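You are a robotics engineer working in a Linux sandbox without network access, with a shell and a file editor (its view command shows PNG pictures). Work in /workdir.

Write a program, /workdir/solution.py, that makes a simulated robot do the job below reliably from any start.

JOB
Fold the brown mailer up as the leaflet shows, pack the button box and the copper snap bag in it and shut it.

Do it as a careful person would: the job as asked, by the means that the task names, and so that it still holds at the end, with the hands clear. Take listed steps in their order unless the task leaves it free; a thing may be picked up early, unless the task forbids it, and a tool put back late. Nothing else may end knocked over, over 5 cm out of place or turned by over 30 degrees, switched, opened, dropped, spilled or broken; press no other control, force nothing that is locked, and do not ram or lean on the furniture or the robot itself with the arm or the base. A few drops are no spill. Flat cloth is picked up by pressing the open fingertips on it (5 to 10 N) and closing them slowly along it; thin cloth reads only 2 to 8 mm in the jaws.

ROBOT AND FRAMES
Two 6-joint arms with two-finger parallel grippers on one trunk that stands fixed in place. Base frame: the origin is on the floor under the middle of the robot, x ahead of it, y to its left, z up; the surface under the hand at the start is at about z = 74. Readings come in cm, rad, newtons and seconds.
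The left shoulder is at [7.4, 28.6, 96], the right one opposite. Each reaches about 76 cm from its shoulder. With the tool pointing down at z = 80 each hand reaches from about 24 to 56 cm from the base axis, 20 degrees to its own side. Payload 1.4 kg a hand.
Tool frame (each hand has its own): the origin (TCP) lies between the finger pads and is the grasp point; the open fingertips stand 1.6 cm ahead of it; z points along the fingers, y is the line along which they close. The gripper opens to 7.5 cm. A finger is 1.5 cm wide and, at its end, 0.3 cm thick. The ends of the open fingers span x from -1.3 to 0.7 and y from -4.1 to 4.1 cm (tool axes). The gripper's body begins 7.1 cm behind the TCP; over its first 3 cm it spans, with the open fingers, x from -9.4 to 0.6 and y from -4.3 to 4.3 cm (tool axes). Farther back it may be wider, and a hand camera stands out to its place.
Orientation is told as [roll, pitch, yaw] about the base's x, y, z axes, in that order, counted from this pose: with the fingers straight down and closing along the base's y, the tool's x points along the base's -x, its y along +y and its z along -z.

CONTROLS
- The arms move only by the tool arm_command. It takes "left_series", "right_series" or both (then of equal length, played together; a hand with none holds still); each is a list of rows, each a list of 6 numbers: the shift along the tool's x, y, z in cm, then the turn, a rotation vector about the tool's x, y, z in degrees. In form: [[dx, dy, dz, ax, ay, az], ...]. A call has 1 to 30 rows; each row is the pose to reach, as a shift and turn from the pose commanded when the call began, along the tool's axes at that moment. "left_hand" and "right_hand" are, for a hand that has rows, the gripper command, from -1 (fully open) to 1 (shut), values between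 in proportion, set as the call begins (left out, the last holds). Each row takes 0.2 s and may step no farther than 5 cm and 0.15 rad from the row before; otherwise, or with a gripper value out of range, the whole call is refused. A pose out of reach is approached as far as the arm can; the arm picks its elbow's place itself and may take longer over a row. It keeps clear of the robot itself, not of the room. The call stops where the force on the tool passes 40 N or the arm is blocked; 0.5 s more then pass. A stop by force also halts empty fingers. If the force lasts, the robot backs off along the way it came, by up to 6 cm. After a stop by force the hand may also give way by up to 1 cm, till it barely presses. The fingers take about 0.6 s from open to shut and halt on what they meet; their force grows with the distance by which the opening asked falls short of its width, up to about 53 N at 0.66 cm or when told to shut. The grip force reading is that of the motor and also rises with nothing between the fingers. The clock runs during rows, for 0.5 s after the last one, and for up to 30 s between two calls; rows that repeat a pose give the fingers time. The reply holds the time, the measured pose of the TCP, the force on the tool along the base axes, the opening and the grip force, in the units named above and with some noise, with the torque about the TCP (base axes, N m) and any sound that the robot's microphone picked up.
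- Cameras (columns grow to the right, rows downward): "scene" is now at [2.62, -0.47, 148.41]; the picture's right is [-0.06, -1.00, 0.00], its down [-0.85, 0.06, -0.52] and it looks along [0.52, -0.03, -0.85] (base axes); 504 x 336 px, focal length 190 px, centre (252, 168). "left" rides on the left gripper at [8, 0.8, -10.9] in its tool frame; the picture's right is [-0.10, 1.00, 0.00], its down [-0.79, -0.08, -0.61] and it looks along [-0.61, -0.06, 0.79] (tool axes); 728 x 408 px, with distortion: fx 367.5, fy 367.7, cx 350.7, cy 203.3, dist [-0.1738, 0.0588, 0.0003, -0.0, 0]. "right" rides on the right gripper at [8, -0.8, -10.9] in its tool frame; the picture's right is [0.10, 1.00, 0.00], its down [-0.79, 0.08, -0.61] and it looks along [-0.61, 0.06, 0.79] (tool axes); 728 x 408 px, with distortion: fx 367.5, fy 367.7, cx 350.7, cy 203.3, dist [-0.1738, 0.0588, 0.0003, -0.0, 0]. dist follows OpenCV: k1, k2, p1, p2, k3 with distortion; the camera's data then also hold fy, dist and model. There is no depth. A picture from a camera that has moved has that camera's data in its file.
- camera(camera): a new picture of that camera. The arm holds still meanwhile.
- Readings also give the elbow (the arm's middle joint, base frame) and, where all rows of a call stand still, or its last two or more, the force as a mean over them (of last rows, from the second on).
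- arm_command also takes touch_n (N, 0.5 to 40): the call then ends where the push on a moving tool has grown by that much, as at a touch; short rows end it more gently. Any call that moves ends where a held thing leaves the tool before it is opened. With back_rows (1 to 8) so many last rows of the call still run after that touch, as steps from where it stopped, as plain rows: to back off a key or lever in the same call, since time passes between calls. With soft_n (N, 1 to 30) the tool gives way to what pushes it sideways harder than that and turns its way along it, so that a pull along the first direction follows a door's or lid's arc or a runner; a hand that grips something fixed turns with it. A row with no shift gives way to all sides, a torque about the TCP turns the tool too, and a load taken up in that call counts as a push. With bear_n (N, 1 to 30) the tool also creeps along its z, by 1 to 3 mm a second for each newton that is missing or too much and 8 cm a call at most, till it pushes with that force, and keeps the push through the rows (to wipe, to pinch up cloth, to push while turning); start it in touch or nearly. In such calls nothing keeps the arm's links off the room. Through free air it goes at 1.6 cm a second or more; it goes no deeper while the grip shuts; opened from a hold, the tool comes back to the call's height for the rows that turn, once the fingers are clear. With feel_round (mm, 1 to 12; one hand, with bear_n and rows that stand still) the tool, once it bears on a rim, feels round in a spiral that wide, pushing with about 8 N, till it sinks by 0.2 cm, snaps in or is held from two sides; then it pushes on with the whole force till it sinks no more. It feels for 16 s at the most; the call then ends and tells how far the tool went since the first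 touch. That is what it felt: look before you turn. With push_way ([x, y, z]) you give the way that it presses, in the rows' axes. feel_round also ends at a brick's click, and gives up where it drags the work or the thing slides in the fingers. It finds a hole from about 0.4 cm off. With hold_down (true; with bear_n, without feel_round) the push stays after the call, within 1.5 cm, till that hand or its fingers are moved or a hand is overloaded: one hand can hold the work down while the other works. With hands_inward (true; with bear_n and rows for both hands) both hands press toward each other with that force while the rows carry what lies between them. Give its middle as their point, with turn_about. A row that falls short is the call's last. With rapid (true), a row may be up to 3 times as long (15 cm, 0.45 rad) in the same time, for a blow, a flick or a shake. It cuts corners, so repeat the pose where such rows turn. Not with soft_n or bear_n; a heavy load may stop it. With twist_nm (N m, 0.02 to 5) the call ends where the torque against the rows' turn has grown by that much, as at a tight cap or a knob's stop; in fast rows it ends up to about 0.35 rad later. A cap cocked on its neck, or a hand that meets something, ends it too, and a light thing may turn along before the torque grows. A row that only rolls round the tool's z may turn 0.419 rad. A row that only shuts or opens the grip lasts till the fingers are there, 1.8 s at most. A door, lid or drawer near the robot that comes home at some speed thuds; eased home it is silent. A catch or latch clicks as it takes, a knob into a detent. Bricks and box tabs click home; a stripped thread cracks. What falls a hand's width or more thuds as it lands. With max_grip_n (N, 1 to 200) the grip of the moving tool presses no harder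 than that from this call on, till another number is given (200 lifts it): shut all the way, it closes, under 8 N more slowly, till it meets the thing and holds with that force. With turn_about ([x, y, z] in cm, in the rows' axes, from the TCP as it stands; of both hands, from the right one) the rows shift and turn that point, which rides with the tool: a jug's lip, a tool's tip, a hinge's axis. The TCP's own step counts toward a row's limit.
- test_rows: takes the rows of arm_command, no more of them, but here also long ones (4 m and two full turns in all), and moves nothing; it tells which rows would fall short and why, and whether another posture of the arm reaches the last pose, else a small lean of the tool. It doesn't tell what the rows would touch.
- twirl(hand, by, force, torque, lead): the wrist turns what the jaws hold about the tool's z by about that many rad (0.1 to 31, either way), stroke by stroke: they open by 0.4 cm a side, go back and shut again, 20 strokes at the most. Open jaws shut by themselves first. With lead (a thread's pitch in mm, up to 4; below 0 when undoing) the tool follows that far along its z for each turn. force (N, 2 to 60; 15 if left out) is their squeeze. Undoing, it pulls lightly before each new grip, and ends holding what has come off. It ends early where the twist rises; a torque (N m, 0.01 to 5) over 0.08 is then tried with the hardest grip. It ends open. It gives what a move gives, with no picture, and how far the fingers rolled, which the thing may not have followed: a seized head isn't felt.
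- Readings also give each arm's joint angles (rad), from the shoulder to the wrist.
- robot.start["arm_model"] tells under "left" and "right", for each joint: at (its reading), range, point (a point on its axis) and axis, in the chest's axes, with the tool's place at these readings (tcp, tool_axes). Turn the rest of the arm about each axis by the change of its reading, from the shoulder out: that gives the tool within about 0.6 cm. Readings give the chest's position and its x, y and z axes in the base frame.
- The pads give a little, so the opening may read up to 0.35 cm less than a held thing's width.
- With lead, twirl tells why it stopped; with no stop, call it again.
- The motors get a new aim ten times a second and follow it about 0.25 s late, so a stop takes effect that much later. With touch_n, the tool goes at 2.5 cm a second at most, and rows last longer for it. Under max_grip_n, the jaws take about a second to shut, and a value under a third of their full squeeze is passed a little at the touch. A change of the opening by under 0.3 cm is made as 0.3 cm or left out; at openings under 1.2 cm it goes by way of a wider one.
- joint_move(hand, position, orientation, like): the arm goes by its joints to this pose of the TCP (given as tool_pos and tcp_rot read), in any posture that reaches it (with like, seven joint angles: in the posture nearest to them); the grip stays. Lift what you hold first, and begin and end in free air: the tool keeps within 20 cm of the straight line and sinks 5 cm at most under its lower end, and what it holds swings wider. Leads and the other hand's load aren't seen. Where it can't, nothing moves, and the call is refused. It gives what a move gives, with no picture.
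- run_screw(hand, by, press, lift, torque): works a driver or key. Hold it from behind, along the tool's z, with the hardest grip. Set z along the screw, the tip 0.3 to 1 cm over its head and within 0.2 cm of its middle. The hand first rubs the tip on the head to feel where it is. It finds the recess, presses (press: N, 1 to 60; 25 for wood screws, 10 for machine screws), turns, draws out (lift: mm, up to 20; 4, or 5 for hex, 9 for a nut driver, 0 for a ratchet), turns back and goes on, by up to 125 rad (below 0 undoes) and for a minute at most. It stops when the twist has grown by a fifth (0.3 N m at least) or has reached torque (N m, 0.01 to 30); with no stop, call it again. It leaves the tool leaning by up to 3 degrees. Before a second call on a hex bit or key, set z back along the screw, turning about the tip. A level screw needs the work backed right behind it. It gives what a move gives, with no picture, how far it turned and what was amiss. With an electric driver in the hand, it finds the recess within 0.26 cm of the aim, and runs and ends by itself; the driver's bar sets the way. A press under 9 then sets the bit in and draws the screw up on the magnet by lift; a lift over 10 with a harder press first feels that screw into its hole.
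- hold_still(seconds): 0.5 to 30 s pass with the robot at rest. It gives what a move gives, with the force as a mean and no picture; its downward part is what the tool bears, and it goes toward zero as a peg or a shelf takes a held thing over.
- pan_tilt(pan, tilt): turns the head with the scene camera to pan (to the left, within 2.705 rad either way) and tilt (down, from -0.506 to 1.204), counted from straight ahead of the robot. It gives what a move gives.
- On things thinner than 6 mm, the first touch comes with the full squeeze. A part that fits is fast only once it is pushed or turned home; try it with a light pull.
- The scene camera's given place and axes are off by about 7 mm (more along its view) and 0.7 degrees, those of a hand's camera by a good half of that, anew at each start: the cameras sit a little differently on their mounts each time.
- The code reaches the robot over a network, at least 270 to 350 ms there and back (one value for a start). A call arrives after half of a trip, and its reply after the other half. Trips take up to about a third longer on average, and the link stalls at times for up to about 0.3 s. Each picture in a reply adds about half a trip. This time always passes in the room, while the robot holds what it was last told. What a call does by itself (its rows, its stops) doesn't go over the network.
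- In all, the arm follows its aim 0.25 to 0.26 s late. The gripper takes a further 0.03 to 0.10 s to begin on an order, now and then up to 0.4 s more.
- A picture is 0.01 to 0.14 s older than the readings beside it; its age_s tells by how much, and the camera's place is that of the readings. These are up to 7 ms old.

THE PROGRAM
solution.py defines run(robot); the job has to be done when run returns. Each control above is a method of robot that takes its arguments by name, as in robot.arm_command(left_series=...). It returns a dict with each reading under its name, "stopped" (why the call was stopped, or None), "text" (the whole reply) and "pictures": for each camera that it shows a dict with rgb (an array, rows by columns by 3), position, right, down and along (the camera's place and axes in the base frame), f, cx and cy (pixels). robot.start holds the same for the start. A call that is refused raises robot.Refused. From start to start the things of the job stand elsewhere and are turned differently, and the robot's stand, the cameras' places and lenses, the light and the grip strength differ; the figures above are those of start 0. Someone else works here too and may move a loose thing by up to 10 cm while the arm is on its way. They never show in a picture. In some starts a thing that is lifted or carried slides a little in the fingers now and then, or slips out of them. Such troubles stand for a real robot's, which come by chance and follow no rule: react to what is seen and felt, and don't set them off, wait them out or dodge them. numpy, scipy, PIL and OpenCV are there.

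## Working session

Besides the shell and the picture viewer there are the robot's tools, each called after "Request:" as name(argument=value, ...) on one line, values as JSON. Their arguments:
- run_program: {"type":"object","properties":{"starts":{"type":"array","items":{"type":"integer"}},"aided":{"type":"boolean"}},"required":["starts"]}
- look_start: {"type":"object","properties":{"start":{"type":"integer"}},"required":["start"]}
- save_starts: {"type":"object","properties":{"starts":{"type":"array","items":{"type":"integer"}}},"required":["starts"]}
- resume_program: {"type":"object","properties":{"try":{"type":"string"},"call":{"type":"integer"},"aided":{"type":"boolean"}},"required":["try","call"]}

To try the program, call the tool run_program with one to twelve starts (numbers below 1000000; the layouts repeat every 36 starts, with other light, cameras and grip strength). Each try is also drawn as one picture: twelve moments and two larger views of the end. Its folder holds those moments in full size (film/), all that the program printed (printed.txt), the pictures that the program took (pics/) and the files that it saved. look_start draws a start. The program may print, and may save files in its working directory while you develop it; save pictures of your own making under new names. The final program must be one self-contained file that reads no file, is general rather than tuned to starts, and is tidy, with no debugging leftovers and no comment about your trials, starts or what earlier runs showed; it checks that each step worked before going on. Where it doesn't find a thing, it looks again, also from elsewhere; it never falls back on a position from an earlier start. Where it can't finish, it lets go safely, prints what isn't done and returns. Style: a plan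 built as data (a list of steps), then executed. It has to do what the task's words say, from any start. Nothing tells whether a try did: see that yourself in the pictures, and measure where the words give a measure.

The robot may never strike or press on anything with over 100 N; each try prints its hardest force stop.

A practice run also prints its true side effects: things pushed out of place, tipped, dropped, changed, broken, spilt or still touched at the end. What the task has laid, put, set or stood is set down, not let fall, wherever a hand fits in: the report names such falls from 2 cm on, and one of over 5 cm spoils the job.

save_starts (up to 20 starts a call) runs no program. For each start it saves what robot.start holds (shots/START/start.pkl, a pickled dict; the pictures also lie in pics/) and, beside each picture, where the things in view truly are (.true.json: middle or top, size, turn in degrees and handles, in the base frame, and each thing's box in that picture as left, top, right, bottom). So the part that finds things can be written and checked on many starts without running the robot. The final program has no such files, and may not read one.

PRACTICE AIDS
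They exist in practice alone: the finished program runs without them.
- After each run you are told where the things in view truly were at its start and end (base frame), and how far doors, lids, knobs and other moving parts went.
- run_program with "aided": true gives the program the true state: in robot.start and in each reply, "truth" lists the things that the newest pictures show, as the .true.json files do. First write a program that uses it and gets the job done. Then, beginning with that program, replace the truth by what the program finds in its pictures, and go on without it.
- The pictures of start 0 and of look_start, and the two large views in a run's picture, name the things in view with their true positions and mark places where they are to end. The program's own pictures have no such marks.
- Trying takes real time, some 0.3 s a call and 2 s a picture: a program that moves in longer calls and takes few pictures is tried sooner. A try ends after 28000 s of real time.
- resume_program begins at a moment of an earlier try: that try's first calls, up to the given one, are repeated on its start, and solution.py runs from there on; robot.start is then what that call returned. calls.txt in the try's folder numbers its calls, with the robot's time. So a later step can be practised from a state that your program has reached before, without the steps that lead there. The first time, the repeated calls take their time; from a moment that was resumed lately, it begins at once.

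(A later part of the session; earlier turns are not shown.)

```bash
cd /workdir/dev; cat steps.py; for f in e11 e12 e13 e14 e16 e17 e18; do echo "#### $f"; cat $f.py; done
```

```text
def other(h): return 'left' if h=='right' else 'right'
def lift(b,h,d,x,hinge,edge,k0,top,a=0,squeeze=15,press=15,dwell=5,inset=2):
    R=flap(d,x); s=np.sign(np.cross(-UP,x)@-np.array(d,float)); L=edge-hinge; r=float(np.clip(hinge+L*cosd(k0)-6.85,hinge-inset,hinge-.35)); flat=k0<6; g0=hinge+L*cosd(k0)-r+.65
    def chord(k): e=np.array([hinge+L*cosd(k)-r,L*sind(k)]); return np.hypot(*e),np.degrees(np.arctan2(e[1],e[0]))
    t0=2.3 if flat else 0
    def both(gap):
        A=R(r,.3,t0,gap/2,a,(0,-press)); B=R(r+gap,0,t0,-gap/2,a,(0,-3*flat)); return Aim(A.T,A.W+B.W)
    def at(k):
        c,e=chord(k); return R(r,.3,t0-e+chord(k0)[1],(c*cosd(chord(k0)[1])-.35)/2,a,(0,-press))
    b.to(h,R(r,3+L*sind(k0),t0,g0/2,a),grip(g0)); b.do(h,[R(r,.3,t0,g0/2,a),both(g0)],step=1)
    b.do(h,[both(hinge+L*cosd(k0)-r-.2)]*2,grip(4.8),max_grip_n=squeeze); b.look(h,'pinched',s); b.log('   outer',b.tip(h,-s),b.last[h+'_grasp_force'])
    b.do(h,[at(k) for k in np.linspace(k0,top,int((top-k0)/8)+2)[1:]]+[at(top)]*dwell,rstep=.148); b.look(h,'top',s)
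    t=t0-chord(top)[1]+chord(k0)[1]
    b.do(h,[R(r,.3,t,3.75,a)],-1,max_grip_n=200); b.do(h,[R(r,3,t,3.75,a),R(r,7,-5,3.75,a)],step=2.5); b.look(h,'free',s); b.sync()
def angs(b): return {'front':89,'back':87,'tuck':58,**truth_state(b.truth)[1]}
def drag(b,h,d,x,hinge,edge,ang,M1,a=0):
    R=flap(d,x); e=max(ang,32); k=edge-hinge-2; r,w=hinge+k*cosd(ang),.15+k*sind(ang)
    at=lambda back:R(r+back*cosd(e),w+back*sind(e),90-e,0,a)
    b.to(h,R(r+4,w+7,90-e,0,a),grip(2.4)); b.do(h,[at(4),at(0)]); b.do(h,[at(0)]*3,1,max_grip_n=200); b.look(h,'gripped')
    M0=b.M; G=at(0); c0,c1=ap(M0,G.T[:3,3]),ap(M1,G.T[:3,3]); dy=wrap(yaw(M1)-yaw(M0)); P=[]
    for k in np.linspace(0,1,9):
        Rm=rotv(UP,yaw(M0)+dy*k); P.append(tf(c0*(1-k)+c1*k-Rm@G.T[:3,3]+.3*UP,Rm)@G)
    b.do(h,P+[M1@G],world=True); b.M=M1; b.look(h,'moved')
    b.do(h,[at(0)]*2,grip(2.4)); b.do(h,[at(4),R(r+4,w+7,90-e,0,a)],step=2.5); b.look(h,'let go'); b.sync()
def hold(b,h,R,r,t,a=0,f=14,w=.3):
    b.to(h,R(r+3,w+6,t,0,a),1); b.do(h,[R(r,w+1,t,0,a),R(r,w+.14,t,0,a),R(r,w+.14,t,0,a,(0,-f))],step=1.2); b.look(h,'hold')
def arcw(R,hinge,rad,ks,t=55,a=0): return [R(hinge+rad*cosd(k),.15+rad*sind(k),t,0,a) for k in ks]
def swing(R,hinge,rad,ks,M,t=55,a=0,off=.25):
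    rad=np.broadcast_to(rad,len(ks))
    return [R(hinge+r*cosd(k)+off*sind(k),.15+r*sind(k)-off*cosd(k),t,0,a,(-M/r*sind(k),M/r*cosd(k))) for r,k in zip(rad,ks)]
def flap(d,x,p=0):
    d=np.array(d,float); x=np.array(x,float); s=np.sign(np.cross(-UP,x)@-d)
    def R(r,w,t,y=0,a=0,F=(0,0)):
        z=-d*sind(t)-UP*cosd(t)
        return aim(d*r+UP*w+x*a,z*cosd(p)-x*sind(p),x*cosd(p)+z*sind(p),s*y,d*F[0]+UP*F[1]+x*(F[2] if len(F)>2 else 0))
    return R
def turn(b,h,M1):
    """carry the box by its front wall"""
    for _ in range(3):
        b.sync(); M0=b.M; dy=wrap(yaw(M1)-yaw(M0))
        if abs(dy)<4 and np.linalg.norm((M1-M0)[:3,3])<1.5: return
        k=angs(b)['front']; best=None
        for sx in (1,-1):
            for a in (-4,4):
                G=aim([a,-5.17-3.5*cosd(k),3.6],-UP,[sx,0,0]); P=[]
                for f in np.linspace(0,1,19):
                    A=tf(M0[:3,3]*(1-f)+M1[:3,3]*f+.2*UP,rotv(UP,yaw(M0)+dy*f))@G; m=ik(h,A.T)[1].min()
                    if m<6: break
                    P.append(A)
                if best is None or len(P)>len(best[1]): best=G,P
        G,P=best; up=lambda A,z:tf(UP*z)@A; b.log('> turn',len(P))
        b.to(h,up(G,6),grip(3)); b.do(h,G); b.do(h,[G]*3,1,max_grip_n=200)
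        b.do(h,P+[up(P[-1],-.2)],world=True); b.do(h,[up(P[-1],-.2)]*2,grip(3),world=True); b.do(h,up(P[-1],7),world=True,step=2.5)
        b.pic('scene')
def hold2(b,h,s,f=12):
    """press the base from side s"""
    t=33; z=np.array([-s*sind(t),0,-cosd(t)]); A=lambda w,F=0,back=0:aim(np.array([s*2,-.7,.3+w])-z*back,z,[s,0,0],F=(0,0,-F),low=True)
    b.to(h,A(3,0,9),1); b.do(h,[A(1),A(0),A(0,f)]); b.look(h,'hold')
    return [A(0),A(1),A(3,0,9)]
def ear(b,h,s,e,top=147):
    """e=-1 front, 1 back"""
    R=flap([s,0,0],[0,-1,0],22); v0=5.17+2.4*cosd(angs(b)['front' if e<0 else 'back']-6)
    def at(k,rad=3.7,M=0,w=2.4):
        off=.65*abs(cosd(k))+.3
        return R(8.47+rad*cosd(k)+off*sind(k),w,50,0,-e*(v0-rad*sind(k)+off*cosd(k)),(-M/rad*sind(k),0,e*M/rad*cosd(k)))
    b.to(h,at(-18,6.5,w=7),1); b.do(h,[at(-18,6),at(-18)],step=2)
    b.do(h,[at(k,M=4) for k in np.linspace(0,top,10)]); b.look(h,'ear top')
    b.call('hold_still',seconds=5)
    b.do(h,[at(k) for k in np.linspace(top,75,5)]+[R(15,5,50,0,-e*2)],step=2); b.look(h,'ear off')
def hold3(b,h,s,f=10,t=45):
    """grip the front wall from side s and press it down"""
    z=np.array([-s*sind(t),0,-cosd(t)]); k=angs(b)['front']
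    A=lambda k,F=0,back=0:aim(np.array([s*4.,-5.17-4.8*cosd(k),4.5])-z*back,z,[s,0,0],F=(0,0,-F))
    b.to(h,A(k,0,7),grip(2.6)); b.do(h,[A(k),A(90)]); b.do(h,[A(90)]*3,1,max_grip_n=200); b.do(h,A(90,f)); b.look(h,'hold')
    def release(): b.do(h,A(90)); b.do(h,[A(90)]*2,grip(2)); b.do(h,A(90,0,8),step=2.5)
    def tilt(deg):
        p=np.array([s*8.83,0,0]); R=rotv([0,s,0],deg); b.do(h,tf(p-R@p,R)@A(90,f*(deg==0))); b.look(h,f'tilt {deg}')
    release.tilt=tilt
    return release
def straighten(b,h,s,t=62):
    z=np.array([-s*sind(t),0,-cosd(t)]); k=angs(b)['back']; w=10.5
    A=lambda v,back=0:aim(np.array([s*6.3,v,w])-z*back,z,[s,0,0])
    v=5.17+(w+1.5)/np.tan(np.radians(k))-1
    b.to(h,A(v,9),-1); b.do(h,[A(v),A(.6)],step=2); b.look(h,'back up')
    b.do(h,[A(5),A(5,9)],step=2); b.look(h,'off')
def crease(b,h,s,rel,a=1,c=2.6):
    R=flap([s,0,0],[0,-1,0],22); e=lambda a:np.array([cosd(a),sind(a)])
    def at(o,f,t=55,M=8,c=c):
        P=np.array([8.83,.15])+6.1*e(o)+.67*e(o+f*.8)+c*e(o+f)+.45*e(o+f-90)
        d=P-[8.83,.15] if o<90 else c*e(o+f); F=M*np.array([-d[1],d[0]])/(d@d)
        return R(*P,t,0,a,F)
    b.to(h,R(25,7,55,0,a),1); rel.tilt(5); b.do(h,[R(23.5,.8,55,0,a),R(20.3,.8,55,0,a)],step=1.2); rel.tilt(0)
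    b.do(h,[at(o,15,c=np.interp(o,[24,72],[4.5,c])) for o in range(0,86,12)]+[at(91,f) for f in (15,35,55,75,92)]); b.look(h,'level')
    b.call('hold_still',seconds=3); b.look(h,'held')
    b.do(h,[at(90,80,M=0),at(75,70,M=0),at(60,60,M=0),at(45,40,M=0)],step=2.5); b.look(h,'free')
def roll(b,h,s,a=.8):
    R=flap([s,0,0],[0,-1,0],31); n='R' if s>0 else 'L'; e=lambda a:np.array([cosd(a),sind(a)]); o0=angs(b)['outer'+n]
    def at(o,t,gap,rho=4.8,f=0,back=0):
        P=np.array([8.83,.15])+rho*e(o)+.2*e(o-90)+back*e(90-t); return R(*P,t,-gap/2,a,f*e(o+90))
    def ride(t,gap,depth,back=0): return R(*(np.array([9.,6.3])-(depth-back)*e(90-t)),t,-gap/2,a)
    b.do(h,at(o0-8,126-o0,5,back=6),grip(5),step=2.5)
    b.do(h,[at(o0-8,126-o0,5)]+[at(o,118-o,5,f=2) for o in np.linspace(o0,91,5)]); b.look(h,'upright',s)
    b.do(h,[at(91,0,5,4.6,f=1),ride(-16,5,1.8)]); b.look(h,'38 down',s)
    b.do(h,[ride(-16,3.8,2.6)]*2,grip(3.8)); b.look(h,'54 down',s)
    b.do(h,[ride(-16,2.8,3)]*2,grip(2.8)); b.look(h,'70 down',s)
    b.do(h,[ride(-16,1.9,3)]*4,1,max_grip_n=25); b.look(h,'shut',s)
    for t in (0,-20): b.do(h,ride(t,1-3*sind(t),3)); b.look(h,f'rock {t}',s)
    b.do(h,[ride(-8,1.5,3)]*2,grip(3),max_grip_n=200); b.look(h,'open',s); b.do(h,ride(-8,1.5,3,8),step=2.5)
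def holdlid(b,h,s,t=70,f=5):
    z=np.array([-s*sind(t),0,-cosd(t)]); H=np.array([0,5.2,6.25])
    def A(k=0,F=0,back=0):
        R=rotv([1,0,0],k); return tf(H-R@H,R)@aim(np.array([s*6.3,5.25,10.])-z*back,z,[s,0,0],F=(0,0,-F))
    b.to(h,A(back=10),grip(3)); b.do(h,A(),step=2); b.do(h,[A()]*3,1,max_grip_n=200); b.do(h,A(0,f)); b.look(h,'lid held')
    return A
def side(s,t,p):
    z=np.array([-s*sind(t),0,-cosd(t)]); x=np.array([0,-1.,0]); return z*cosd(p)-x*sind(p),x*cosd(p)+z*sind(p)
def tuck(b,h,s,top=185):
    def at(k,M=0,rad=4.2,u=3.,up=0):
        d=np.array([0,-sind(k),cosd(k)]); n=np.array([0,-cosd(k),-sind(k)])
        return aim([s*u,5.25,16.2+up]+rad*d-(.45+.3*abs(cosd(k)))*n,*side(s,62,np.interp(k,[0,130],[8,44])),F=M/rad*n)
    b.to(h,at(-10,u=12,up=6),1); b.do(h,[at(-10,up=4),at(-10)],step=2)
    for k0,k1 in ((10,90),(105,150),(160,top)):
        b.do(h,[at(k,10) for k in np.linspace(k0,k1,int((k1-k0)/15)+2)]); b.look(h,f'tuck {k1}')
    b.call('hold_still',seconds=5); b.look(h,'held')
    b.do(h,[at(k) for k in np.linspace(170,80,7)]+[at(80,u=12,up=3)],step=2.5); b.look(h,'off')
def wing(b,h,s,top=168,k0=0):
    H=np.array([0,5.2,6.25]); Rk=rotv([1,0,0],k0)
    def at(k,M=0,rad=4.1,w=11.8):
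        d=np.array([s*cosd(k),-sind(k),0]); n=np.array([-s*sind(k),-cosd(k),0])
        return tf(H-Rk@H,Rk)@aim([s*7.73,5.25,w]+rad*d-(.3+.6*abs(cosd(k)))*n,*side(s,72,np.interp(k,[0,150],[8,42])),F=M/rad*n)
    b.to(h,at(-20,rad=8,w=15),1); b.do(h,[at(-20,rad=7),at(-20)],step=2)
    for ka,k1 in ((0,90),(105,top)):
        b.do(h,[at(k,7) for k in np.linspace(ka,k1,int((k1-ka)/15)+2)]); b.look(h,f'wing {k1}')
    b.call('hold_still',seconds=5); b.look(h,'held')
    b.do(h,[at(k) for k in np.linspace(top-15,80,6)]+[at(40,rad=8)],step=2.5); b.look(h,'off')
def wedge(s,u=2.,lean=28):
    """aims for the hand that straddles the crease between lid and tuck"""
    e=lambda a:np.array([0,-sind(a),cosd(a)]); H=np.array([s*u,5.2,6.25])
    def A(P,phi,y,F=(0,0,0)):
        z=np.array([0,sind(phi),-cosd(phi)]); x=np.array([s,0,0.]); R=frame(z*cosd(lean)-x*sind(lean),x)
        return aim(P,R[:,2],R[:,0],y*np.sign(R[1,1]),F)
    def front(k,th,phi,gap,rad,M=0,Ml=None):
        C=H+9.93*e(k); F=M/rad*e(k+th+90)
        if Ml is not None: F=F+(Ml/9.93-F@e(k+90))*e(k+90)
        return A(C+rad*e(k+th)+.2*e(k+th-90),phi,-gap/2,F)
    def back(k,phi,gap,rad,F=0,off=.2): return A(H+(9.93-rad)*e(k)+off*e(k-90),phi,gap/2,F*e(k+90))
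    return front,back
def tuck2(b,h,s,k=5):
    front,back=wedge(s); ph=lambda th:np.interp(th,[0,110],[22,-6])
    b.to(h,tf([0,1,4.5])@front(k,-15,22,4.2,3.4),grip(4.2)); b.do(h,front(k,-15,22,4.2,3.4),step=2)
    b.do(h,[front(k,th,ph(th),4.2,3.4,12) for th in np.linspace(10,70,5)]); b.look(h,'tuck 70')
    b.do(h,[front(k,th,ph(th),4.2,3.4,12) for th in np.linspace(80,108,3)]); b.look(h,'tuck 108')
    b.do(h,[front(k,108,-6,3.6,3.4,13)]*2,grip(3.6)); b.look(h,'wedge')
def shut(b,h,s):
    front,back=wedge(s); ph=lambda k:np.interp(k,[5,70],[-6,34])
    for k0,k1 in ((12,30),(38,55),(62,70)):
        b.do(h,[front(k,112,ph(k),3.6,3.3,15,12) for k in np.linspace(k0,k1,3)]); b.look(h,f'lid {k1}')
    b.do(h,[back(72,15,3.6,2.8,2),back(74,5,3.6,2.8,2)]); b.look(h,'rolled')
    b.do(h,[back(k,5,3.6,2.8,3) for k in (80,85)]); b.look(h,'85')
    b.do(h,back(90,5,3.6,2.8,6)); b.look(h,'90')
    b.call('hold_still',seconds=5); b.look(h,'held')
    b.do(h,back(90,5,3.6,2.8,0,6),step=2); b.look(h,'off')
def tuck(b,h,s,top=175,M=13.5):
    def at(k,M=0,rad=4.3,u=3.,up=0):
        d=np.array([0,-sind(k),cosd(k)]); n=np.array([0,-cosd(k),-sind(k)])
        return aim([s*u,5.25,16.2+up]+rad*d-(.45+.3*abs(cosd(k)))*n,*side(s,62,np.interp(k,[0,130],[8,44])),F=M/rad*n)
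    b.to(h,at(-10,u=12,up=6),1); b.do(h,[at(-10,up=4),at(-10)],step=2)
    for k0,k1 in ((10,60),(75,105),(120,140),(155,top)):
        b.do(h,[at(k,M) for k in np.linspace(k0,k1,int((k1-k0)/15)+2)]); b.look(h,f'tuck {k1}')
    b.call('hold_still',seconds=5); b.look(h,'held')
    b.do(h,[at(k) for k in np.linspace(top-10,80,7)]+[at(80,u=12,up=3)],step=2.5); b.look(h,'off')
def onwedge(b,h,s):
    front,back=wedge(s)
    b.to(h,tf([0,.5,5])@front(0,100,-3,4.4,3.3),grip(4.4)); b.do(h,front(0,100,-3,4.4,3.3),step=2); b.look(h,'on',-1)
    b.do(h,[front(2,110,-3,3.6,3.3,12,12)]*2,grip(3.6)); b.look(h,'wedge',-1)
def tuck(b,h,s,top=100,M=13.5):
    def at(k,M=0,rad=4.3,u=3.,up=0):
        d=np.array([0,-sind(k),cosd(k)]); n=np.array([0,-cosd(k),-sind(k)])
        return aim([s*u,5.25,16.2+up]+rad*d-(.45+.3*abs(cosd(k)))*n,*side(s,62,np.interp(k,[0,130],[8,44])),F=M/rad*n)
    b.to(h,at(-10,u=12,up=6),1); b.do(h,[at(-10,up=4),at(-10)],step=2)
    b.do(h,[at(k,M) for k in np.linspace(10,top,8)]); b.look(h,'tuck')
    b.call('hold_still',seconds=5); b.look(h,'held')
    b.do(h,[at(80,6),at(60),at(45),at(45,u=12,up=3)],step=2.5); b.look(h,'off')
def onwedge(b,h,s,th=60):
    front,back=wedge(s)
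    b.to(h,tf([0,.5,4])@front(0,th,10,4.6,3.7),grip(4.6)); b.do(h,front(0,th,10,4.6,3.7),step=2); b.look(h,'on',-1)
    b.do(h,[front(6,t,np.interp(t,[60,110],[10,0]),4.6,3.7,np.interp(t,[60,100],[2,13.5])) for t in (70,80,90,100,110)]); b.look(h,'down',-1)
    b.do(h,[front(8,112,-3,3.9,3.6,14,13)]*2,grip(3.9)); b.look(h,'wedge',-1)
def shut(b,h,s):
    front,back=wedge(s); ph=lambda k:np.interp(k,[8,30,70],[-3,2,34])
    def at(k):
        A=front(k,112,ph(k),3.9,3.6); F=np.array([0,.3,-15.5/(9.93*sind(k)+3.6*sind(k+112))]); B=front(k,112,ph(k),3.9,3.6,1); 
        r=ap(A.T,[0,0,1.6])-A.T[:3,3]; return Aim(A.T,np.r_[F,np.cross(r,F)])
    for k0,k1 in ((15,30),(38,55),(62,70)):
        b.do(h,[at(k) for k in np.linspace(k0,k1,3)]); b.look(h,f'lid {k1}')
    b.do(h,[back(72,15,3.9,2.8,2),back(74,5,3.9,2.8,2)]); b.look(h,'rolled')
    b.do(h,[back(k,5,3.9,2.8,3) for k in (80,85)]); b.look(h,'85')
    b.do(h,back(90,5,3.9,2.8,8)); b.look(h,'90')
    b.call('hold_still',seconds=8); b.look(h,'held')
    b.do(h,back(90,5,3.9,2.8,0,6),step=2); b.look(h,'off')
def ontuck(s,t=60):
    z=np.array([-s*sind(t),0,-cosd(t)]); H=np.array([0,5.2,6.25]); C=np.array([0,5.2,16.2])
    def A(th,k=0,F=0,back=0,M=0):
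        R=rotv([1,0,0],k); Q=rotv([1,0,0],th); a=tf(C-Q@C,Q)@aim(np.array([s*4.3,5.2,19.1])-z*back,z,[s,0,0])
        f=np.array([0,0,-F]); return tf(H-R@H,R)@Aim(a.T,np.r_[f,np.cross(C+[s*4.3,0,0]-a.T[:3,3],f)+[M,0,0]])
    return A
def holdtuck(b,h,s,f=5):
    A=ontuck(s); th=angs(b)['tuck']
    b.to(h,A(th,back=9),grip(3.5)); b.do(h,A(th),step=2); b.do(h,[A(th)]*3,1,max_grip_n=200); b.do(h,A(th,F=f)); b.look(h,'tuck held')
    def release(): b.do(h,A(th)); b.do(h,[A(th)]*2,grip(3)); b.do(h,A(th,back=9),step=2.5)
    return release
def rolltuck(b,h,s,top=98,f=5):
    A=ontuck(s)
    b.do(h,[A(t,0,f,M=13) for t in (40,55)],rstep=.14); b.look(h,'55')
    b.do(h,[A(t,0,f,M=13) for t in (70,85,top)],rstep=.14); b.look(h,'top')
    b.call('hold_still',seconds=5); b.look(h,'held')
    b.do(h,[A(80,0,3,M=7),A(62)],rstep=.14); b.do(h,[A(62)]*2,grip(3)); b.do(h,A(62,back=9),step=2.5); b.look(h,'off')
def press(b,h,s,f=10):
    A=lambda w,F=0:aim([0,-3,6.4+w],[-s*sind(20),0,-cosd(20)],[s,0,0],F=(0,0,-F),low=True)
    b.to(h,A(5),1); b.do(h,[A(.5),A(0,f)]); b.look(h,'pressed'); b.call('hold_still',seconds=4); b.look(h,'held'); b.do(h,[A(0),A(5)]); b.look(h,'off')
#### e11
def run(robot):
    b=Bot3(robot,31); X=[-1,0,0]
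    b.park(); b.pic('scene'); b.sync()
    for i in range(3):
        k=angs(b)['tuck']
        if k<18: lift(b,'left',[0,1,0],X,21.2,26.75,k,45 if k<6 else 58,2.5)
    if angs(b)['tuck']<12: return
    drag(b,'left',[0,1,0],X,21.2,26.75,angs(b)['tuck'],tf([40,-6,74]),2.5)
    b.park('left'); b.pic('scene'); b.sync()
    for i in range(3):
        k=angs(b)['front']
        if k<18: lift(b,'right',[0,-1,0],X,5.17,11.21,k,45 if k<6 else 58,4)
    b.park(); b.pic('scene')
#### e12
def run(robot):
    b=Bot3(robot,31); X=[-1,0,0]; b.sync(); f,k='right','left'
    F,B=flap([0,-1,0],X),flap([0,1,0],X)
    hold(b,k,B,2.5,55,0,12)
    b.to(f,F(14,7,55,0,2.3),1); b.do(f,[F(12.5,.6,55,0,2.3),F(9.9,.6,55,0,2.3)],step=1.2)
    b.do(f,swing(F,5.17,4.8,range(15,91,15),13,a=2.3)); b.look(f,'90')
    b.do(f,swing(F,5.17,4.8,range(105,136,15),15,a=2.3)); b.look(f,'135')
    r,w=5.17+4.6*cosd(138),.15+4.6*sind(138)
    b.do(f,F(r,w,62,0,2.3,(-6,-12))); b.look(f,'pressed')
    b.do(k,[B(2.5,.5,55),B(5,4,55),B(29,7,55),B(28,.6,55),B(24.4,.6,55)],step=2.5)
    b.do(k,swing(B,5.17,[19.2,19,18.7,18.4],[12,24,36,48],12)); b.look(k,'48')
    b.do(k,swing(B,5.17,[18.2,18],[62,76],14)); b.look(k,'76')
    b.do(k,swing(B,5.17,[17.7,17.4,17.2],[88,100,110],14)); b.look(k,'110')
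    b.call('hold_still',seconds=4)
    b.do(k,swing(B,5.17,[17.5,18,19,21,22],[100,85,70,58,45],0)+[B(22,5,58)],step=3); b.look(k,'off')
    if angs(b)['back']<25: return
    b.do(k,swing(B,5.17,5.3,[25],0,t=58)); b.look(k,'under')
    b.do(k,swing(B,5.17,5.3,[40,55,70,85,100],14)); b.look(k,'100')
    b.do(k,swing(B,5.17,5.3,[112,125,138],16)); b.look(k,'138')
    r,w=5.17+5.1*cosd(143),.15+5.1*sind(143)
    b.do(k,B(r,w,62,0,0,(-7,-14))); b.look(k,'pressed')
    b.call('hold_still',seconds=8); b.look(k,'held')
    b.run(**{k:B(r,w,62,0,0,(-9,-20)),f:F(5.17+4.6*cosd(143),.15+4.6*sind(143),62,0,2.3,(-9,-20))}); b.call('hold_still',seconds=8); b.look(k,'held more')
    b.run(**{k:B(r,w,62,0,0,(-2,-3)),f:F(5.17+4.6*cosd(143),.15+4.6*sind(143),62,0,2.3,(-2,-3))})
    b.run(**{k:swing(B,5.17,5.3,[137,120,105,90,75],0)+[B(14,9,55)],f:swing(F,5.17,4.8,[137,120,105,90,75],0,a=2.3)+[F(14,9,55)]}); b.look(f,'off')
    b.park(); b.pic('scene'); b.look(f,'end')
#### e13
def run(robot):
    b=Bot3(robot,31); b.sync(); S=((-1,'left','L'),(1,'right','R'))
    turn(b,'right',tf([43.5,0,74],rotv(UP,-90)))
    b.park(); b.pic('scene'); b.sync()
    for s,h,n in S:
        b.park(h); rel=hold3(b,other(h),-s)
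        ear(b,h,s,-1); ear(b,h,s,1)
        if s>0: b.log('> call',b.n); crease(b,h,s,rel); b.log('> call',b.n); roll(b,h,s)
        rel(); b.park(); b.pic('scene'); b.sync(); b.look(h,'end')
#### e14
def run(robot):
    b=Bot3(robot,31); b.sync()
    for s,h in ((-1,'left'),):
        rel=hold3(b,other(h),-s); crease(b,h,s,rel)
        roll(b,h,s); rel(); b.park(); b.pic('scene'); b.sync(); b.look(h,'end')
    b.log('> call',b.n)
    A=holdlid(b,'left',-1); tuck(b,'right',1); wing(b,'right',1); b.park('right'); b.pic('scene')
#### e16
def run(robot):
    b=Bot3(robot,31); b.sync(); h,s='left',-1; t=45
    z=np.array([-s*sind(t),0,-cosd(t)]); A=lambda back=0:aim(np.array([s*5.,-5.17,4.2])-z*back,z,[s,0,0])
    b.do(h,[A()]*2,grip(2)); b.do(h,A(8),step=2.5); b.park(); b.pic('scene'); b.look(h,'x')
    for s,h in ((1,'right'),(-1,'left')):
        rel=hold3(b,other(h),-s); crease(b,h,s,rel); b.log('> call',b.n)
        roll(b,h,s); rel(); b.park(); b.pic('scene'); b.sync(); b.look(h,'end')
#### e17
def run(robot):
    b=Bot3(robot,31); b.pic('scene'); b.sync()
    A=holdlid(b,'left',-1); wing(b,'right',1,158); tuck(b,'right',1,103)
    rel=holdtuck(b,'right',1,3)
    b.do('left',A()); b.do('left',[A()]*2,grip(3)); b.do('left',A(back=10),step=2.5); b.look('right','released')
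    wing(b,'left',-1,158); rel()
    b.park(); b.pic('scene'); b.look('right','end'); b.log('> call',b.n); b.sync()
    onwedge(b,'right',1)
    shut(b,'right',1); b.park(); b.pic('scene'); b.call('hold_still',seconds=20); b.pic('scene'); b.look('right','end')
#### e18
def run(robot):
    b=Bot3(robot,31); b.M=tf([41.7,-1,74],rotv(UP,-90)); b.truth['brown mailer']=dict(centre=[41.7,-1,74],yaw=-90)
    press(b,'right',1); b.pic('right'); b.park(); b.pic('scene'); b.call('hold_still',seconds=30); b.pic('scene'); b.look('right','end'); print(b.truth.keys())
```

```bash
cd /workdir/dev; cat fit.py cam.py t5.py t9.py shape.py model.py show.sh mk.sh mont.py zoom.py
```

```text
from scipy.ndimage import map_coordinates,gaussian_filter
NAMES=list(PANELS)
def make_marks():
    rows=[]
    for i,(n,(par,pt,out,poly)) in enumerate(PANELS.items()):
        loops=[poly]+([[(s*8.0,-1.1),(s*8.0,1.1),(s*8.41,1.1),(s*8.41,-1.1)][::s] for s in (1,-1)] if n=='base' else [])
        for j,loop in enumerate(loops):
            for a,c in zip(loop,loop[1:]+loop[:1]):
                a,c=np.array(a),np.array(c); L=np.linalg.norm(c-a); t=(c-a)/L; m=max(1,round(L/.45))
                rows+=[(i,j>0,*(a+t*L*(k+.5)/m),0,*t,0) for k in range(m)]
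    rows=np.array(rows); return rows[:,0].astype(int),rows[:,1]>0,rows[:,2:5],rows[:,5:8]
OWNER,HOLE,MARKS,TANG=make_marks()
POLYS=[np.array(p[3]) for p in PANELS.values()]
def inside(poly,q):
    a,c=poly[None],np.roll(poly,-1,0)[None]; x,y=q[:,:1],q[:,1:2]
    cross=(a[...,1]>y)!=(c[...,1]>y)
    return (cross&(x<a[...,0]+(y-a[...,1])*(c[...,0]-a[...,0])/(c[...,1]-a[...,1]+1e-12))).sum(1)%2==1
def first_hit(F,eye,D):
    """panel that each ray meets first (-1: none) and how far along"""
    who=np.full(len(D),-1); far=np.full(len(D),np.inf)
    for i,T in enumerate(F):
        e=ap(inv(T),eye); d=D@T[:3,:3]; t=(np.sign(e[2])*CARD/2-e[2])/(d[:,2]+1e-12)
        ok=(t>0)&(t<far); ok[ok]=inside(POLYS[i],(e+t[:,None]*d)[ok]); who[ok]=i; far[ok]=t[ok]
    return who,far
def place(F,own,P): return np.einsum('nij,nj->ni',F[own,:3,:3],P)+F[own,:3,3]
class View:
    def __init__(s,pic):
        s.p=pic; rgb=gaussian_filter(pic['rgb'].astype(np.float32),(.7,.7,0))+6
        s.lum=np.log(rgb[...,1]); soft=gaussian_filter(rgb,(.8,.8,0))
        s.hue=soft[...,1]/soft[...,0]; s.blue=soft[...,2]/soft[...,0]; s.size=np.array(s.lum.shape[::-1])
    def at(s,im,uv): return map_coordinates(im,[uv[...,1],uv[...,0]],order=1,mode='nearest')
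    def edges(s,C,ang):
        """visible edge marks: owner, point in the panel, pixel, outward normal, whether card lies behind"""
        F=np.array(list(frames(ang).values())); eye=C[:3,3]
        side=np.sign(np.einsum('ij,ij->i',F[:,:3,2],eye-F[:,:3,3]))
        P=MARKS+np.outer(side[OWNER],[0,0,CARD/2]); W=place(F,OWNER,P); Q=ap(inv(C),W)
        ok=(Q[:,2]>3)&(np.hypot(Q[:,0],Q[:,1])<1.6*Q[:,2])
        facing=np.abs(np.einsum('ij,ij->i',F[OWNER,:3,2],W-eye))/np.linalg.norm(W-eye,axis=1); ok&=facing>.2
        uv=proj(s.p,W,C); ok&=(uv>4).all(1)&(uv<s.size-5).all(1)
        k=np.flatnonzero(ok); own,P,W,uv=OWNER[k],P[k],W[k],uv[k]; out=np.cross(TANG[k],[0,0,1])
        who,_=first_hit(F,eye,place(F,own,P-.2*out)-eye); back,far=first_hit(F,eye,place(F,own,P+.15*out)-eye)
        alike=np.abs(np.einsum('ij,ij->i',F[own,:3,2],F[back,:3,2]))>.9
        ok=(who==own)&(HOLE[k]|(back<0)|((far>.98)&~alike))
        t=proj(s.p,place(F,own,P+.05*TANG[k]),C)-uv; n=np.c_[t[:,1],-t[:,0]]/np.linalg.norm(t,axis=1,keepdims=True)
        n*=np.sign(((proj(s.p,place(F,own,P+.05*out),C)-uv)*n).sum(1))[:,None]
        return own[ok],P[ok],uv[ok],n[ok],((back>=0)&~HOLE[k])[ok]
    def strength(s,uv,n,oncard):
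        a,b=s.at(s.lum,uv-n),s.at(s.lum,uv+n); d=np.where(oncard,np.abs(a-b),a-b)
        hi,ho=s.at(s.hue,uv-2.5*n),s.at(s.hue,uv+2.5*n); bi,bo=s.at(s.blue,uv-2.5*n),s.at(s.blue,uv+2.5*n)
        card=(np.abs(hi-s.tone)<.075)&(bi<.82)
        other=np.where(oncard,np.abs(ho-s.tone)<.075,ho<hi-.02)
        return np.where(card&other&(uv>2).all(-1)&(uv<s.size-3).all(-1),np.maximum(d,0),0)
    def learn(s,C,ang):
        own,P,uv,n,on=s.edges(C,ang); q=uv-12*n; h=s.at(s.hue,q)[(s.at(s.blue,q)<.78)&(s.at(s.lum,q)>4.2)]
        s.tone=np.clip(np.percentile(h,70),.77,.92) if len(h)>10 else .84
    def shift(s,C,ang,reach,turn):
        """pixel targets for the edge marks from the best common shift and turn"""
        own,P,uv,n,on=s.edges(C,ang); k=slice(None,None,max(1,len(uv)//120)); u,m,o=uv[k],n[k],on[k]; mid=u.mean(0); best=(-1,)
        g=np.arange(-reach,reach+1,2.5); G=np.stack(np.meshgrid(g,g),-1).reshape(-1,1,2)
        for a in np.radians(np.arange(-turn,turn+.1,1.5)):
            R=np.array([[np.cos(a),np.sin(a)],[-np.sin(a),np.cos(a)]])
            sc=np.minimum(s.strength((u-mid)@R+mid+G,m*1.8,o),.25).sum(1); i=sc.argmax()
            if sc[i]>best[0]: best=(sc[i],(uv-mid)@R+mid+G[i])
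        return own,P,best[1],n,np.ones(len(n))
    def match(s,C,ang,reach):
        own,P,uv,n,on=s.edges(C,ang); ts=np.arange(-reach,reach+.1,.5)
        d=s.strength(uv[:,None]+ts[:,None]*n[:,None],n[:,None],on[:,None])
        peak=np.zeros_like(d,bool); peak[:,1:-1]=(d[:,1:-1]>=d[:,:-2])&(d[:,1:-1]>=d[:,2:])
        k=(np.minimum(d,.2)*peak*(1-.5*(ts/reach)**2)).argmax(1).clip(1,len(ts)-2); i=np.arange(len(k))
        a,b,c=d[i,k-1],d[i,k],d[i,k+1]; t=ts[k]+.25*np.clip((a-c)/(a-2*b+c-1e-9),-1,1); ok=(b>.04)&peak[i,k]
        s.seen=len(ok)
        return own[ok],P[ok],(uv+t[:,None]*n)[ok],n[ok],np.ones(ok.sum())
def solve(view,model,x,mean,info,m,scale,sigma=1.5,iters=4):
    own,P,tgt,n,w0=m
    def res(x):
        C,ang=model(x); F=np.array(list(frames(ang).values()))
        return ((proj(view.p,place(F,own,P),C)-tgt)*n).sum(1)
    r=res(x); J=np.column_stack([(res(x+1e-4*e)-r)/1e-4 for e in np.eye(len(x))])
    for it in range(iters):
        w=w0/(1+(r/scale)**2)/sigma**2; H=J.T@(w[:,None]*J)+info
        x=x-np.linalg.solve(H,J.T@(w*r)+info@(x-mean)); r=res(x)
    return x,H,r
def twist(x): return tf(x[:3],Rot.from_rotvec(x[3:6],degrees=True).as_matrix())
def overlay(view,C,ang,m=None):
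    im=view.p['rgb'].copy(); own,P,uv,n,on=view.edges(C,ang)
    for q,o in zip(uv,on): cv2.circle(im,tuple((q*16).round().astype(int)),14,(255,0,255) if o else (0,0,255),-1,cv2.LINE_AA,4)
    if m is not None:
        for q in m[2]: cv2.circle(im,tuple((q*16).round().astype(int)),10,(0,255,0),-1,cv2.LINE_AA,4)
    return im
def camT(p): return tf(p['position'],np.column_stack([p['right'],p['down'],p['along']]))
def camK(p): return np.array([[p['f'],0,p['cx']],[0,p.get('fy',p['f']),p['cy']],[0,0,1.]]),np.array(p.get('dist',np.zeros(5)),float)
def proj(p,P,T=None):
    T=camT(p) if T is None else T
    Q=ap(inv(T),np.atleast_2d(P)); K,D=camK(p); x=Q[:,:2]/Q[:,2:]; r2=(x*x).sum(1,keepdims=True)
    x=x*(1+D[0]*r2+D[1]*r2*r2); return x*[K[0,0],K[1,1]]+K[:2,2]
def rays(p,uv):
    K,D=camK(p); x=cv2.undistortPointsIter(np.array(uv,float).reshape(-1,1,2),K,D,None,None,(3,30,1e-9)).reshape(-1,2); return np.c_[x,np.ones(len(x))]
def ortho(p,T,o,ex,ey,xr,yr,s):
    X,Y=np.meshgrid(np.arange(*xr,1/s),np.arange(*yr,1/s)); P=np.array(o)+X.reshape(-1,1)*ex+Y.reshape(-1,1)*ey
    uv=proj(p,P,T).astype(np.float32).reshape(*X.shape,2)
    return cv2.remap(p['rgb'],uv[...,0],uv[...,1],cv2.INTER_CUBIC)
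for f in('lib','cam','model','fit'): exec(open(f'dev/{f}.py').read())
import glob,sys
out=[]
for run in sys.argv[1:]:
  for f in sorted(glob.glob(run+'/p*.pkl')):
    d=pickle.load(open(f,'rb')); p=d['pic']; tr={t['name']:t for t in d['truth']}
    if 'brown mailer' in tr: M,_=truth_state(tr)
    if d['cam']=='scene': continue
    t0=time.time(); v=View(p); C0=inv(M)@camT(p); model=lambda x:(C0@twist(x),{}); x=np.zeros(6); info=np.diag(1/np.array([1,1,1,3,3,3.])**2)
    v.learn(C0,{}); x,H,r=solve(v,model,x,0*x,info,v.shift(C0,{},60,6),20)
    for reach in (16,10,6,3,2):
        v.learn(*model(x)); m=v.match(*model(x),reach); x,H,r=solve(v,model,x,0*x,info,m,reach/3)
    C=M@model(x)[0]; D=C@inv(camT(p)); tcp=np.array(d['read'][d['cam']+'_tool_pos'])
    print(f[9:],len(r),v.seen,'%.2f'%np.median(np.abs(r)),'dtcp',ap(D,tcp)-tcp,'rot',Rot.from_matrix(D[:3,:3]).as_rotvec(degrees=True),'%.1f'%(time.time()-t0))
    out.append(dict(run=run,f=f,h=d['cam'],C=C,C0=camT(p),H=H,read=d['read'],n=len(r),seen=v.seen,res=np.median(np.abs(r)),M=M,m=m,r=r,pic={k:w for k,w in p.items() if k!='rgb'}))
    cv2.imwrite('/tmp/o_'+f[9:].replace('/','_')[:-4]+'.png',overlay(v,*model(x),m)[...,::-1])
pickle.dump(out,open('dev/pnp.pkl','wb'))
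for f in('lib','cam','model','fit','arm'): exec(open(f'dev/{f}.py').read())
from scipy.optimize import least_squares
D=pickle.load(open('dev/pnp.pkl','rb')); out={}
def read(d): h=d['h']; return tf(d['read'][h+'_tool_pos'],Rot.from_euler('xyz',d['read'][h+'_tcp_rot']).as_matrix()@R0)
for run in sorted({d['run'] for d in D}):
    for h in HANDS:
        S=[d for d in D if d['run']==run and d['h']==h]; q0=ik(h,PARK[h])[0]
        for d in S: d['q']=ik(h,read(d))[0]; d['dir']=np.tanh((d['q']-q0)/.02); q0=d['q']
        S=[d for d in S if d['n']>125]
        pred=lambda x,d:true_pose(h,d['q'],d['dir'],x)@inv(read(d))@d['C0']@twist(x[12:])
        def err(x,d): E=inv(d['C'])@pred(x,d); return np.r_[E[:3,3],Rot.from_matrix(E[:3,:3]).as_rotvec(degrees=True)]
        for d in S: d['L']=np.linalg.cholesky(np.linalg.inv(np.linalg.inv(d['H'])+np.diag(np.array([.04]*3+[.08]*3)**2))).T
        sg=np.array([1,1,1,2,2,2]+[.8,.5,.4,.4,.8,.6]+[.25,.25,.6,.2,.2,.2])
        r=least_squares(lambda x:np.concatenate([d['L']@err(x,d) for d in S]+[x/sg]),np.zeros(18),loss='soft_l1'); out[run[14:],h]=r.x
        print(run[14:],h,r.x,np.sqrt(np.diag(np.linalg.inv(r.jac.T@r.jac)))[12:])
pickle.dump(out,open('dev/cal.pkl','wb'))
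def rod(a,c,r,n=4):
    a,c=np.array(a,float),np.array(c,float); z=unit(c-a); R=frame(z,np.eye(3)[np.abs(z).argmin()]); k=np.linspace(0,2*np.pi,12,endpoint=False)
    ring=r*(np.outer(np.cos(k),R[:,0])+np.outer(np.sin(k),R[:,1]))
    return np.vstack([a+(c-a)*t+ring for t in np.linspace(0,1,n)])
def shape(h,T,gap):
    q=ik(h,T)[0]; pt,ax=chain(h,q); sy=.8 if h=='left' else -.8; f=[]
    for s in (1,-1):
        for d in np.linspace(0,8.1,12):
            for x in np.linspace(.7,-.65-.87*d,2+int(d)):
                f+=[(x,s*gap/2,1.6-d),(x,s*(gap/2+np.interp(d,[0,4.5,7.5],[.3,1.2,2.5])),1.6-d)]
    body=[(x,y,z) for x in np.linspace(-9.4,.6,6) for y in np.linspace(-4.3,4.3,5) for z in (-7.1,-9.3)]
    return {'finger':ap(T,f),'body':ap(T,body),'motor':ap(T,rod([-4.4,0,-10],[-4.4,0,-19.5],3)),
     'camera':ap(T,np.vstack([rod([-1,sy,-12.6],[7,sy,-12.4],.7),rod([8,sy,-11],[9.4,sy,-12.9],1.8,2)])),
     'wrist':rod(pt[4]+4*ax[4],pt[4]+9.5*ax[4],3),
     'j4':rod(pt[3]-3.5*ax[3],pt[3]+3.5*ax[3],3.2,3),'fore':rod(pt[3],pt[2],3,8)}
def poly_dist(poly,q):
    a=np.array(poly)[None]; c=np.roll(a,-1,1); x,y=q[:,:1],q[:,1:2]
    ins=(((a[...,1]>y)!=(c[...,1]>y))&(x<a[...,0]+(y-a[...,1])*(c[...,0]-a[...,0])/(c[...,1]-a[...,1]+1e-12))).sum(1)%2==1
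    d=c-a; w=q[:,None,:2]-a; t=np.clip((w*d).sum(-1)/((d*d).sum(-1)+1e-12),0,1); e=np.linalg.norm(w-t[...,None]*d,axis=-1).min(1)
    return np.where(ins,0,e),ins
def clear(h,T,gap,M,ang,lim=1.5,skip=()):
    """parts that come nearer than lim to a panel (negative: through it)"""
    F=frames(ang); out={}
    for n,P in shape(h,T,gap).items():
        for k,Fk in F.items():
            if k in skip or (n,k) in skip: continue
            q=ap(inv(M@Fk),P); e,ins=poly_dist(PANELS[k][3],q); d=np.hypot(e,q[:,2]).min()-.15
            if ins.any() and q[ins,2].min()<0<q[ins,2].max(): d=-min(-q[ins,2].min(),q[ins,2].max())
            if d<lim: out[n+'/'+k]=round(float(d),1)
        if P[:,2].min()<74+lim and n!='finger': out[n+'/table']=round(float(P[:,2].min()-74),1)
    return out
CARD=0.3
def arc(cu,cv,r,a0,a1,n=4):
    return [(cu+r*np.cos(a),cv+r*np.sin(a)) for a in np.radians(np.linspace(a0,a1,n+1))]
def make_panels():
    P={'base':(None,(0,0),(0,1),[(-8.83,-5.17),(8.83,-5.17),(8.83,5.17),(-8.83,5.17)])}
    P['front']=('base',(0,-5.17),(0,-1),[(-8.5,-5.17),(-8.5,-11.21),*arc(0,-11.21,1.12,180,0),(8.5,-11.21),(8.5,-5.17)])
    P['back']=('base',(0,5.17),(0,1),[(-8.5,5.17),(8.5,5.17),(8.5,11.3),(-8.5,11.3)])
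    P['lid']=('back',(0,11.27),(0,1),[(-7.73,11.27),(7.73,11.27),(7.73,21.2),(-7.73,21.2)])
    P['tuck']=('lid',(0,21.2),(0,1),[(7.29,21.2),*arc(5.09,24.55,2.2,0,90),*arc(-5.09,24.55,2.2,90,180),(-7.29,21.2)])
    for n,s in (('R',1),('L',-1)):
        def add(name,parent,u,pts):
            pts=[(s*a,b) for a,b in pts]
            P[name+n]=(parent+n if parent+n in P else parent,(s*u,0),(s,0),pts[::s])
        add('outer','base',8.83,[(8.83,-5.33),(14.93,-5.33),(14.93,5.33),(8.83,5.33)])
        add('top','outer',14.93,[(14.93,-5.33),(15.6,-5.33),(15.6,5.33),(14.93,5.33)])
        add('inner','top',15.6,[(15.6,-4.94),(21.59,-4.65),(21.59,4.65),(15.6,4.94)])
        add('bear','back',8.47,[(8.47,5.6),(12.9,5.6),(13.25,5.95),(13.25,9.6),(10.7,11.02),(8.47,11.19)])
        add('fear','front',8.47,[(8.47,-11.09),(10.7,-10.94),(13.23,-9.5),(13.23,-5.92),(12.9,-5.57),(8.47,-5.57)])
        add('wing','lid',7.73,[(7.73,11.6),(8.7,11.8),(9.6,12.15),(10.5,12.8),(11.3,13.6),(12.2,14.77),(12.95,16.0),(12.95,18.97),(7.73,20.83)])
    return P
PANELS=make_panels()
def frames(ang):
    F={}
    for n,(par,pt,out,_) in PANELS.items():
        if par is None: F[n]=tf([0,0,CARD/2]); continue
        R=rotv([out[1],-out[0],0],ang.get(n,0)); p=np.array([*pt,0.]); F[n]=F[par]@tf(p-R@p,R)
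    return F
TN={'front':'front wall','back':'back wall','lid':'lid','tuck':'tuck flap'}
for n,s in (('R','right '),('L','left ')):
    for k,v in dict(outer='outer wall',top='wall top',inner='inner wall',bear='back ear',fear='front ear',wing='lid wing').items(): TN[k+n]=s+v
def truth_state(tr):
    t=tr['brown mailer']; M=tf([*t['centre'][:2],74.],rotv([0,0,1],t['yaw']))
    return M,{k:tr['brown mailer '+v]['now'] for k,v in TN.items() if 'brown mailer '+v in tr}
#!/bin/sh
cd /workdir; R=$(ls -d runs/* | tail -1); grep -v '^#' $R/log.txt; grep -i 'stop\|reach' $R/log.txt | sed 's/pos\[.*gap[0-9.]*//' | cut -c1-260 | head -5; cat $R/printed.txt | tail -3
python dev/mont.py v/a.png 2 1 $(ls $R/pics/*.png | tail -${1:-2}) 2>/dev/null
#!/bin/sh
cd /workdir/dev; cat "$@" > ../solution.py
import sys,glob
from PIL import Image,ImageDraw
# mont.py out cols scale files...
out,cols,sc=sys.argv[1],int(sys.argv[2]),float(sys.argv[3]); fs=sys.argv[4:]
ims=[]
for f in fs:
    im=Image.open(f).convert('RGB')
    if 'left' in f.split('/')[-1] or 'right' in f.split('/')[-1]: im=im.rotate(180)
    k=sc*408/im.height
    im=im.resize((int(im.width*k),int(im.height*k)),Image.LANCZOS); ImageDraw.Draw(im).text((3,3),f.split('/')[-1][:-4],fill=(255,255,0)); ims.append(im)
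w=max(i.width for i in ims); h=max(i.height for i in ims)
W=Image.new('RGB',(w*cols,h*((len(ims)+cols-1)//cols)))
for i,im in enumerate(ims): W.paste(im,((i%cols)*w,(i//cols)*h))
W.save(out)
import sys
from PIL import Image
# zoom.py out x0 y0 x1 y1 k files (coordinates in the turned picture)
out=sys.argv[1]; box=list(map(int,sys.argv[2:6])); k=int(sys.argv[6]); fs=sys.argv[7:]
w,h=(box[2]-box[0])*k,(box[3]-box[1])*k; W=Image.new('RGB',(w*len(fs),h))
for i,f in enumerate(fs):
    im=Image.open(f); im=im if 'scene' in f else im.rotate(180)
    W.paste(im.crop(box).resize((w,h),Image.BICUBIC).point(lambda v:255*(v/255)**.6),(i*w,0))
W.save(out)
```

```bash
cd /workdir; ls runs | tail -15; ls runs/073*/ runs/073*/pics; ls shots/0 shots/0/pics; cat shots/0/pics/*scene*.true.json | head -c 3000; cat dev/lay3.py; python dev/lay3.py | head -40
```

```text
060_start31
061_start31
062_start31
063_start31
064_start31
065_start31
066_start31
067_start31
068_start31
069_start31
070_start31
071_start31
072_start31
073_start31
074_start31
runs/073_start31/:
calls.txt
film
film.png
log.txt
p003_scene.pkl
p036_scene.pkl
p051_scene.pkl
p053_scene.pkl
pics
printed.txt
rec.pk
solution.py

runs/073_start31/pics:
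226_scene.json
226_scene.png
229_scene.json
229_scene.png
265_scene.json
265_scene.png
281_scene.json
281_scene.png
283_scene.json
283_scene.png
shots/0:
pics
start.pkl

shots/0/pics:
000_left.json
000_left.png
000_left.true.json
000_right.json
000_right.png
000_right.true.json
000_scene.json
000_scene.png
000_scene.true.json
{"time_s": 0.0, "things": [{"name": "brown mailer", "centre": [50.9, -8.9, 74.1], "size": [17.6, 10.3, 0.3], "yaw": 96.0, "tilt": 0, "foot_top_z": [74.0, 74.3], "box": [246, 149, 287, 172]}, {"name": "button box", "centre": [39.8, -39.4, 74.9], "size": [7.5, 4.5, 1.8], "yaw": 35.0, "tilt": 0, "foot_top_z": [74.0, 75.8], "box": [328, 168, 350, 187]}, {"name": "brown mailer inside", "top": [50.5, -9.0, 74.3], "size": [13.2, 7.6], "yaw": 96.0}, {"name": "copper snap bag", "centre": [42.7, 19.9, 74.9], "size": [5.1, 8.8, 1.7], "yaw": -64.0, "tilt": 1, "foot_top_z": [73.9, 75.8], "box": [195, 174, 210, 190]}, {"name": "brown mailer left lid wing", "centre": [35.8, -20.6, 74.1], "handles": [[35.0, -22.8, 74.1]], "moves": "turns", "axis": [-0.99, -0.11, 0.0], "pivot": [35.7, -18.3, 74.1], "now": 0.0, "shut_open": [90.0, 0.0], "box": [289, 180, 305, 199]}, {"name": "brown mailer left back ear", "centre": [44.0, -20.5, 74.1], "handles": [[44.6, -22.1, 74.1]], "moves": "turns", "axis": [-0.99, -0.11, 0.0], "pivot": [43.6, -18.3, 74.1], "now": 0.0, "shut_open": [90.0, 0.0], "box": [287, 167, 299, 179]}, {"name": "brown mailer right lid wing", "centre": [33.6, -0.8, 74.1], "handles": [[32.4, 1.2, 74.1]], "moves": "turns", "axis": [0.99, 0.11, 0.0], "pivot": [34.0, -3.0, 74.1], "now": 0.0, "shut_open": [90.0, 0.0], "box": [243, 186, 258, 206]}, {"name": "brown mailer lid", "centre": [34.7, -10.7, 74.1], "moves": "turns", "axis": [-0.11, 0.99, 0.0], "pivot": [39.7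, -10.1, 74.1], "now": -0.0, "shut_open": [90.0, 0.0], "box": [254, 180, 295, 208]}, {"name": "brown mailer left inner wall", "centre": [52.9, -27.4, 74.1], "handles": [[53.1, -29.6, 74.1]], "moves": "turns", "axis": [-0.99, -0.11, 0.0], "pivot": [52.6, -24.4, 74.1], "now": -0.0, "shut_open": [90.0, 0.0], "box": [296, 146, 313, 165]}, {"name": "brown mailer tuck flap", "centre": [27.1, -11.5, 74.1], "handles": [[25.2, -11.7, 74.1]], "moves": "turns", "axis": [-0.11, 0.99, 0.0], "pivot": [29.8, -11.2, 74.1], "now": -0.0, "shut_open": [90.0, 0.0], "box": [259, 201, 297, 220]}, {"name": "brown mailer left wall top", "centre": [52.5, -24.1, 74.1], "moves": "turns", "axis": [-0.99, -0.11, 0.0], "pivot": [52.5, -23.8, 74.1], "now": -0.0, "shut_open": [90.0, 0.0]}, {"name": "brown mailer left outer wall", "centre": [52.2, -20.7, 74.1], "moves": "turns", "axis": [-0.99, -0.11, 0.0], "pivot": [51.8, -17.7, 74.1], "now": -0.0, "shut_open": [90.0, 0.0], "box": [282, 147, 300, 168]}, {"name": "brown mailer back wall", "centre": [42.7, -9.8, 74.1], "moves": "turns", "axis": [-0.11, 0.99, 0.0], "pivot": [45.7, -9.5, 74.1], "now": -0.0, "shut_open": [90.0, 0.0], "box": [252, 168, 290, 186]}, {"name": "brown mailer right back ear", "centre": [41.7, 0.9, 74.1], "handles": [[41.9, 2.6, 74.1]], "moves": "turns", "axis": [0.99, 0.11, 0.0], "pivot": [41.7, -1.4, 74.1], "now": 0.0, "shut_open": [90.0, 0.0], "box": [239, 174, 248, 186]}, {"name": "brown mailer right wall top", "centre": [49.2, 6.3, 74.1], "moves": "turns", exec(open('dev/lib.py').read()+open('dev/cam.py').read()+open('dev/model.py').read())
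tiles=[]; S=2.3
for s in range(36):
    d=pickle.load(open(f'shots/{s}/start.pkl','rb')); p=d['pictures']['scene']
    im=np.ascontiguousarray(ortho(p,camT(p),[0,0,74],np.array([0,-1.,0]),np.array([-1.,0,0]),(-65,65),(-90,-5),S))
    c=lambda x,y:(int((65-y)*S),int((90-x)*S))
    for x in (20,40,60): cv2.line(im,c(x,65),c(x,-65),(0,255,0),1)
    for y in (-30,0,30): cv2.line(im,c(5,y),c(90,y),(0,255,0),1)
    cv2.putText(im,str(s),(3,14),0,.5,(255,255,0),1); tiles.append(im)
cv2.imwrite('v/a.png',np.vstack([np.hstack(tiles[i:i+6]) for i in range(0,36,6)])[...,::-1])
```

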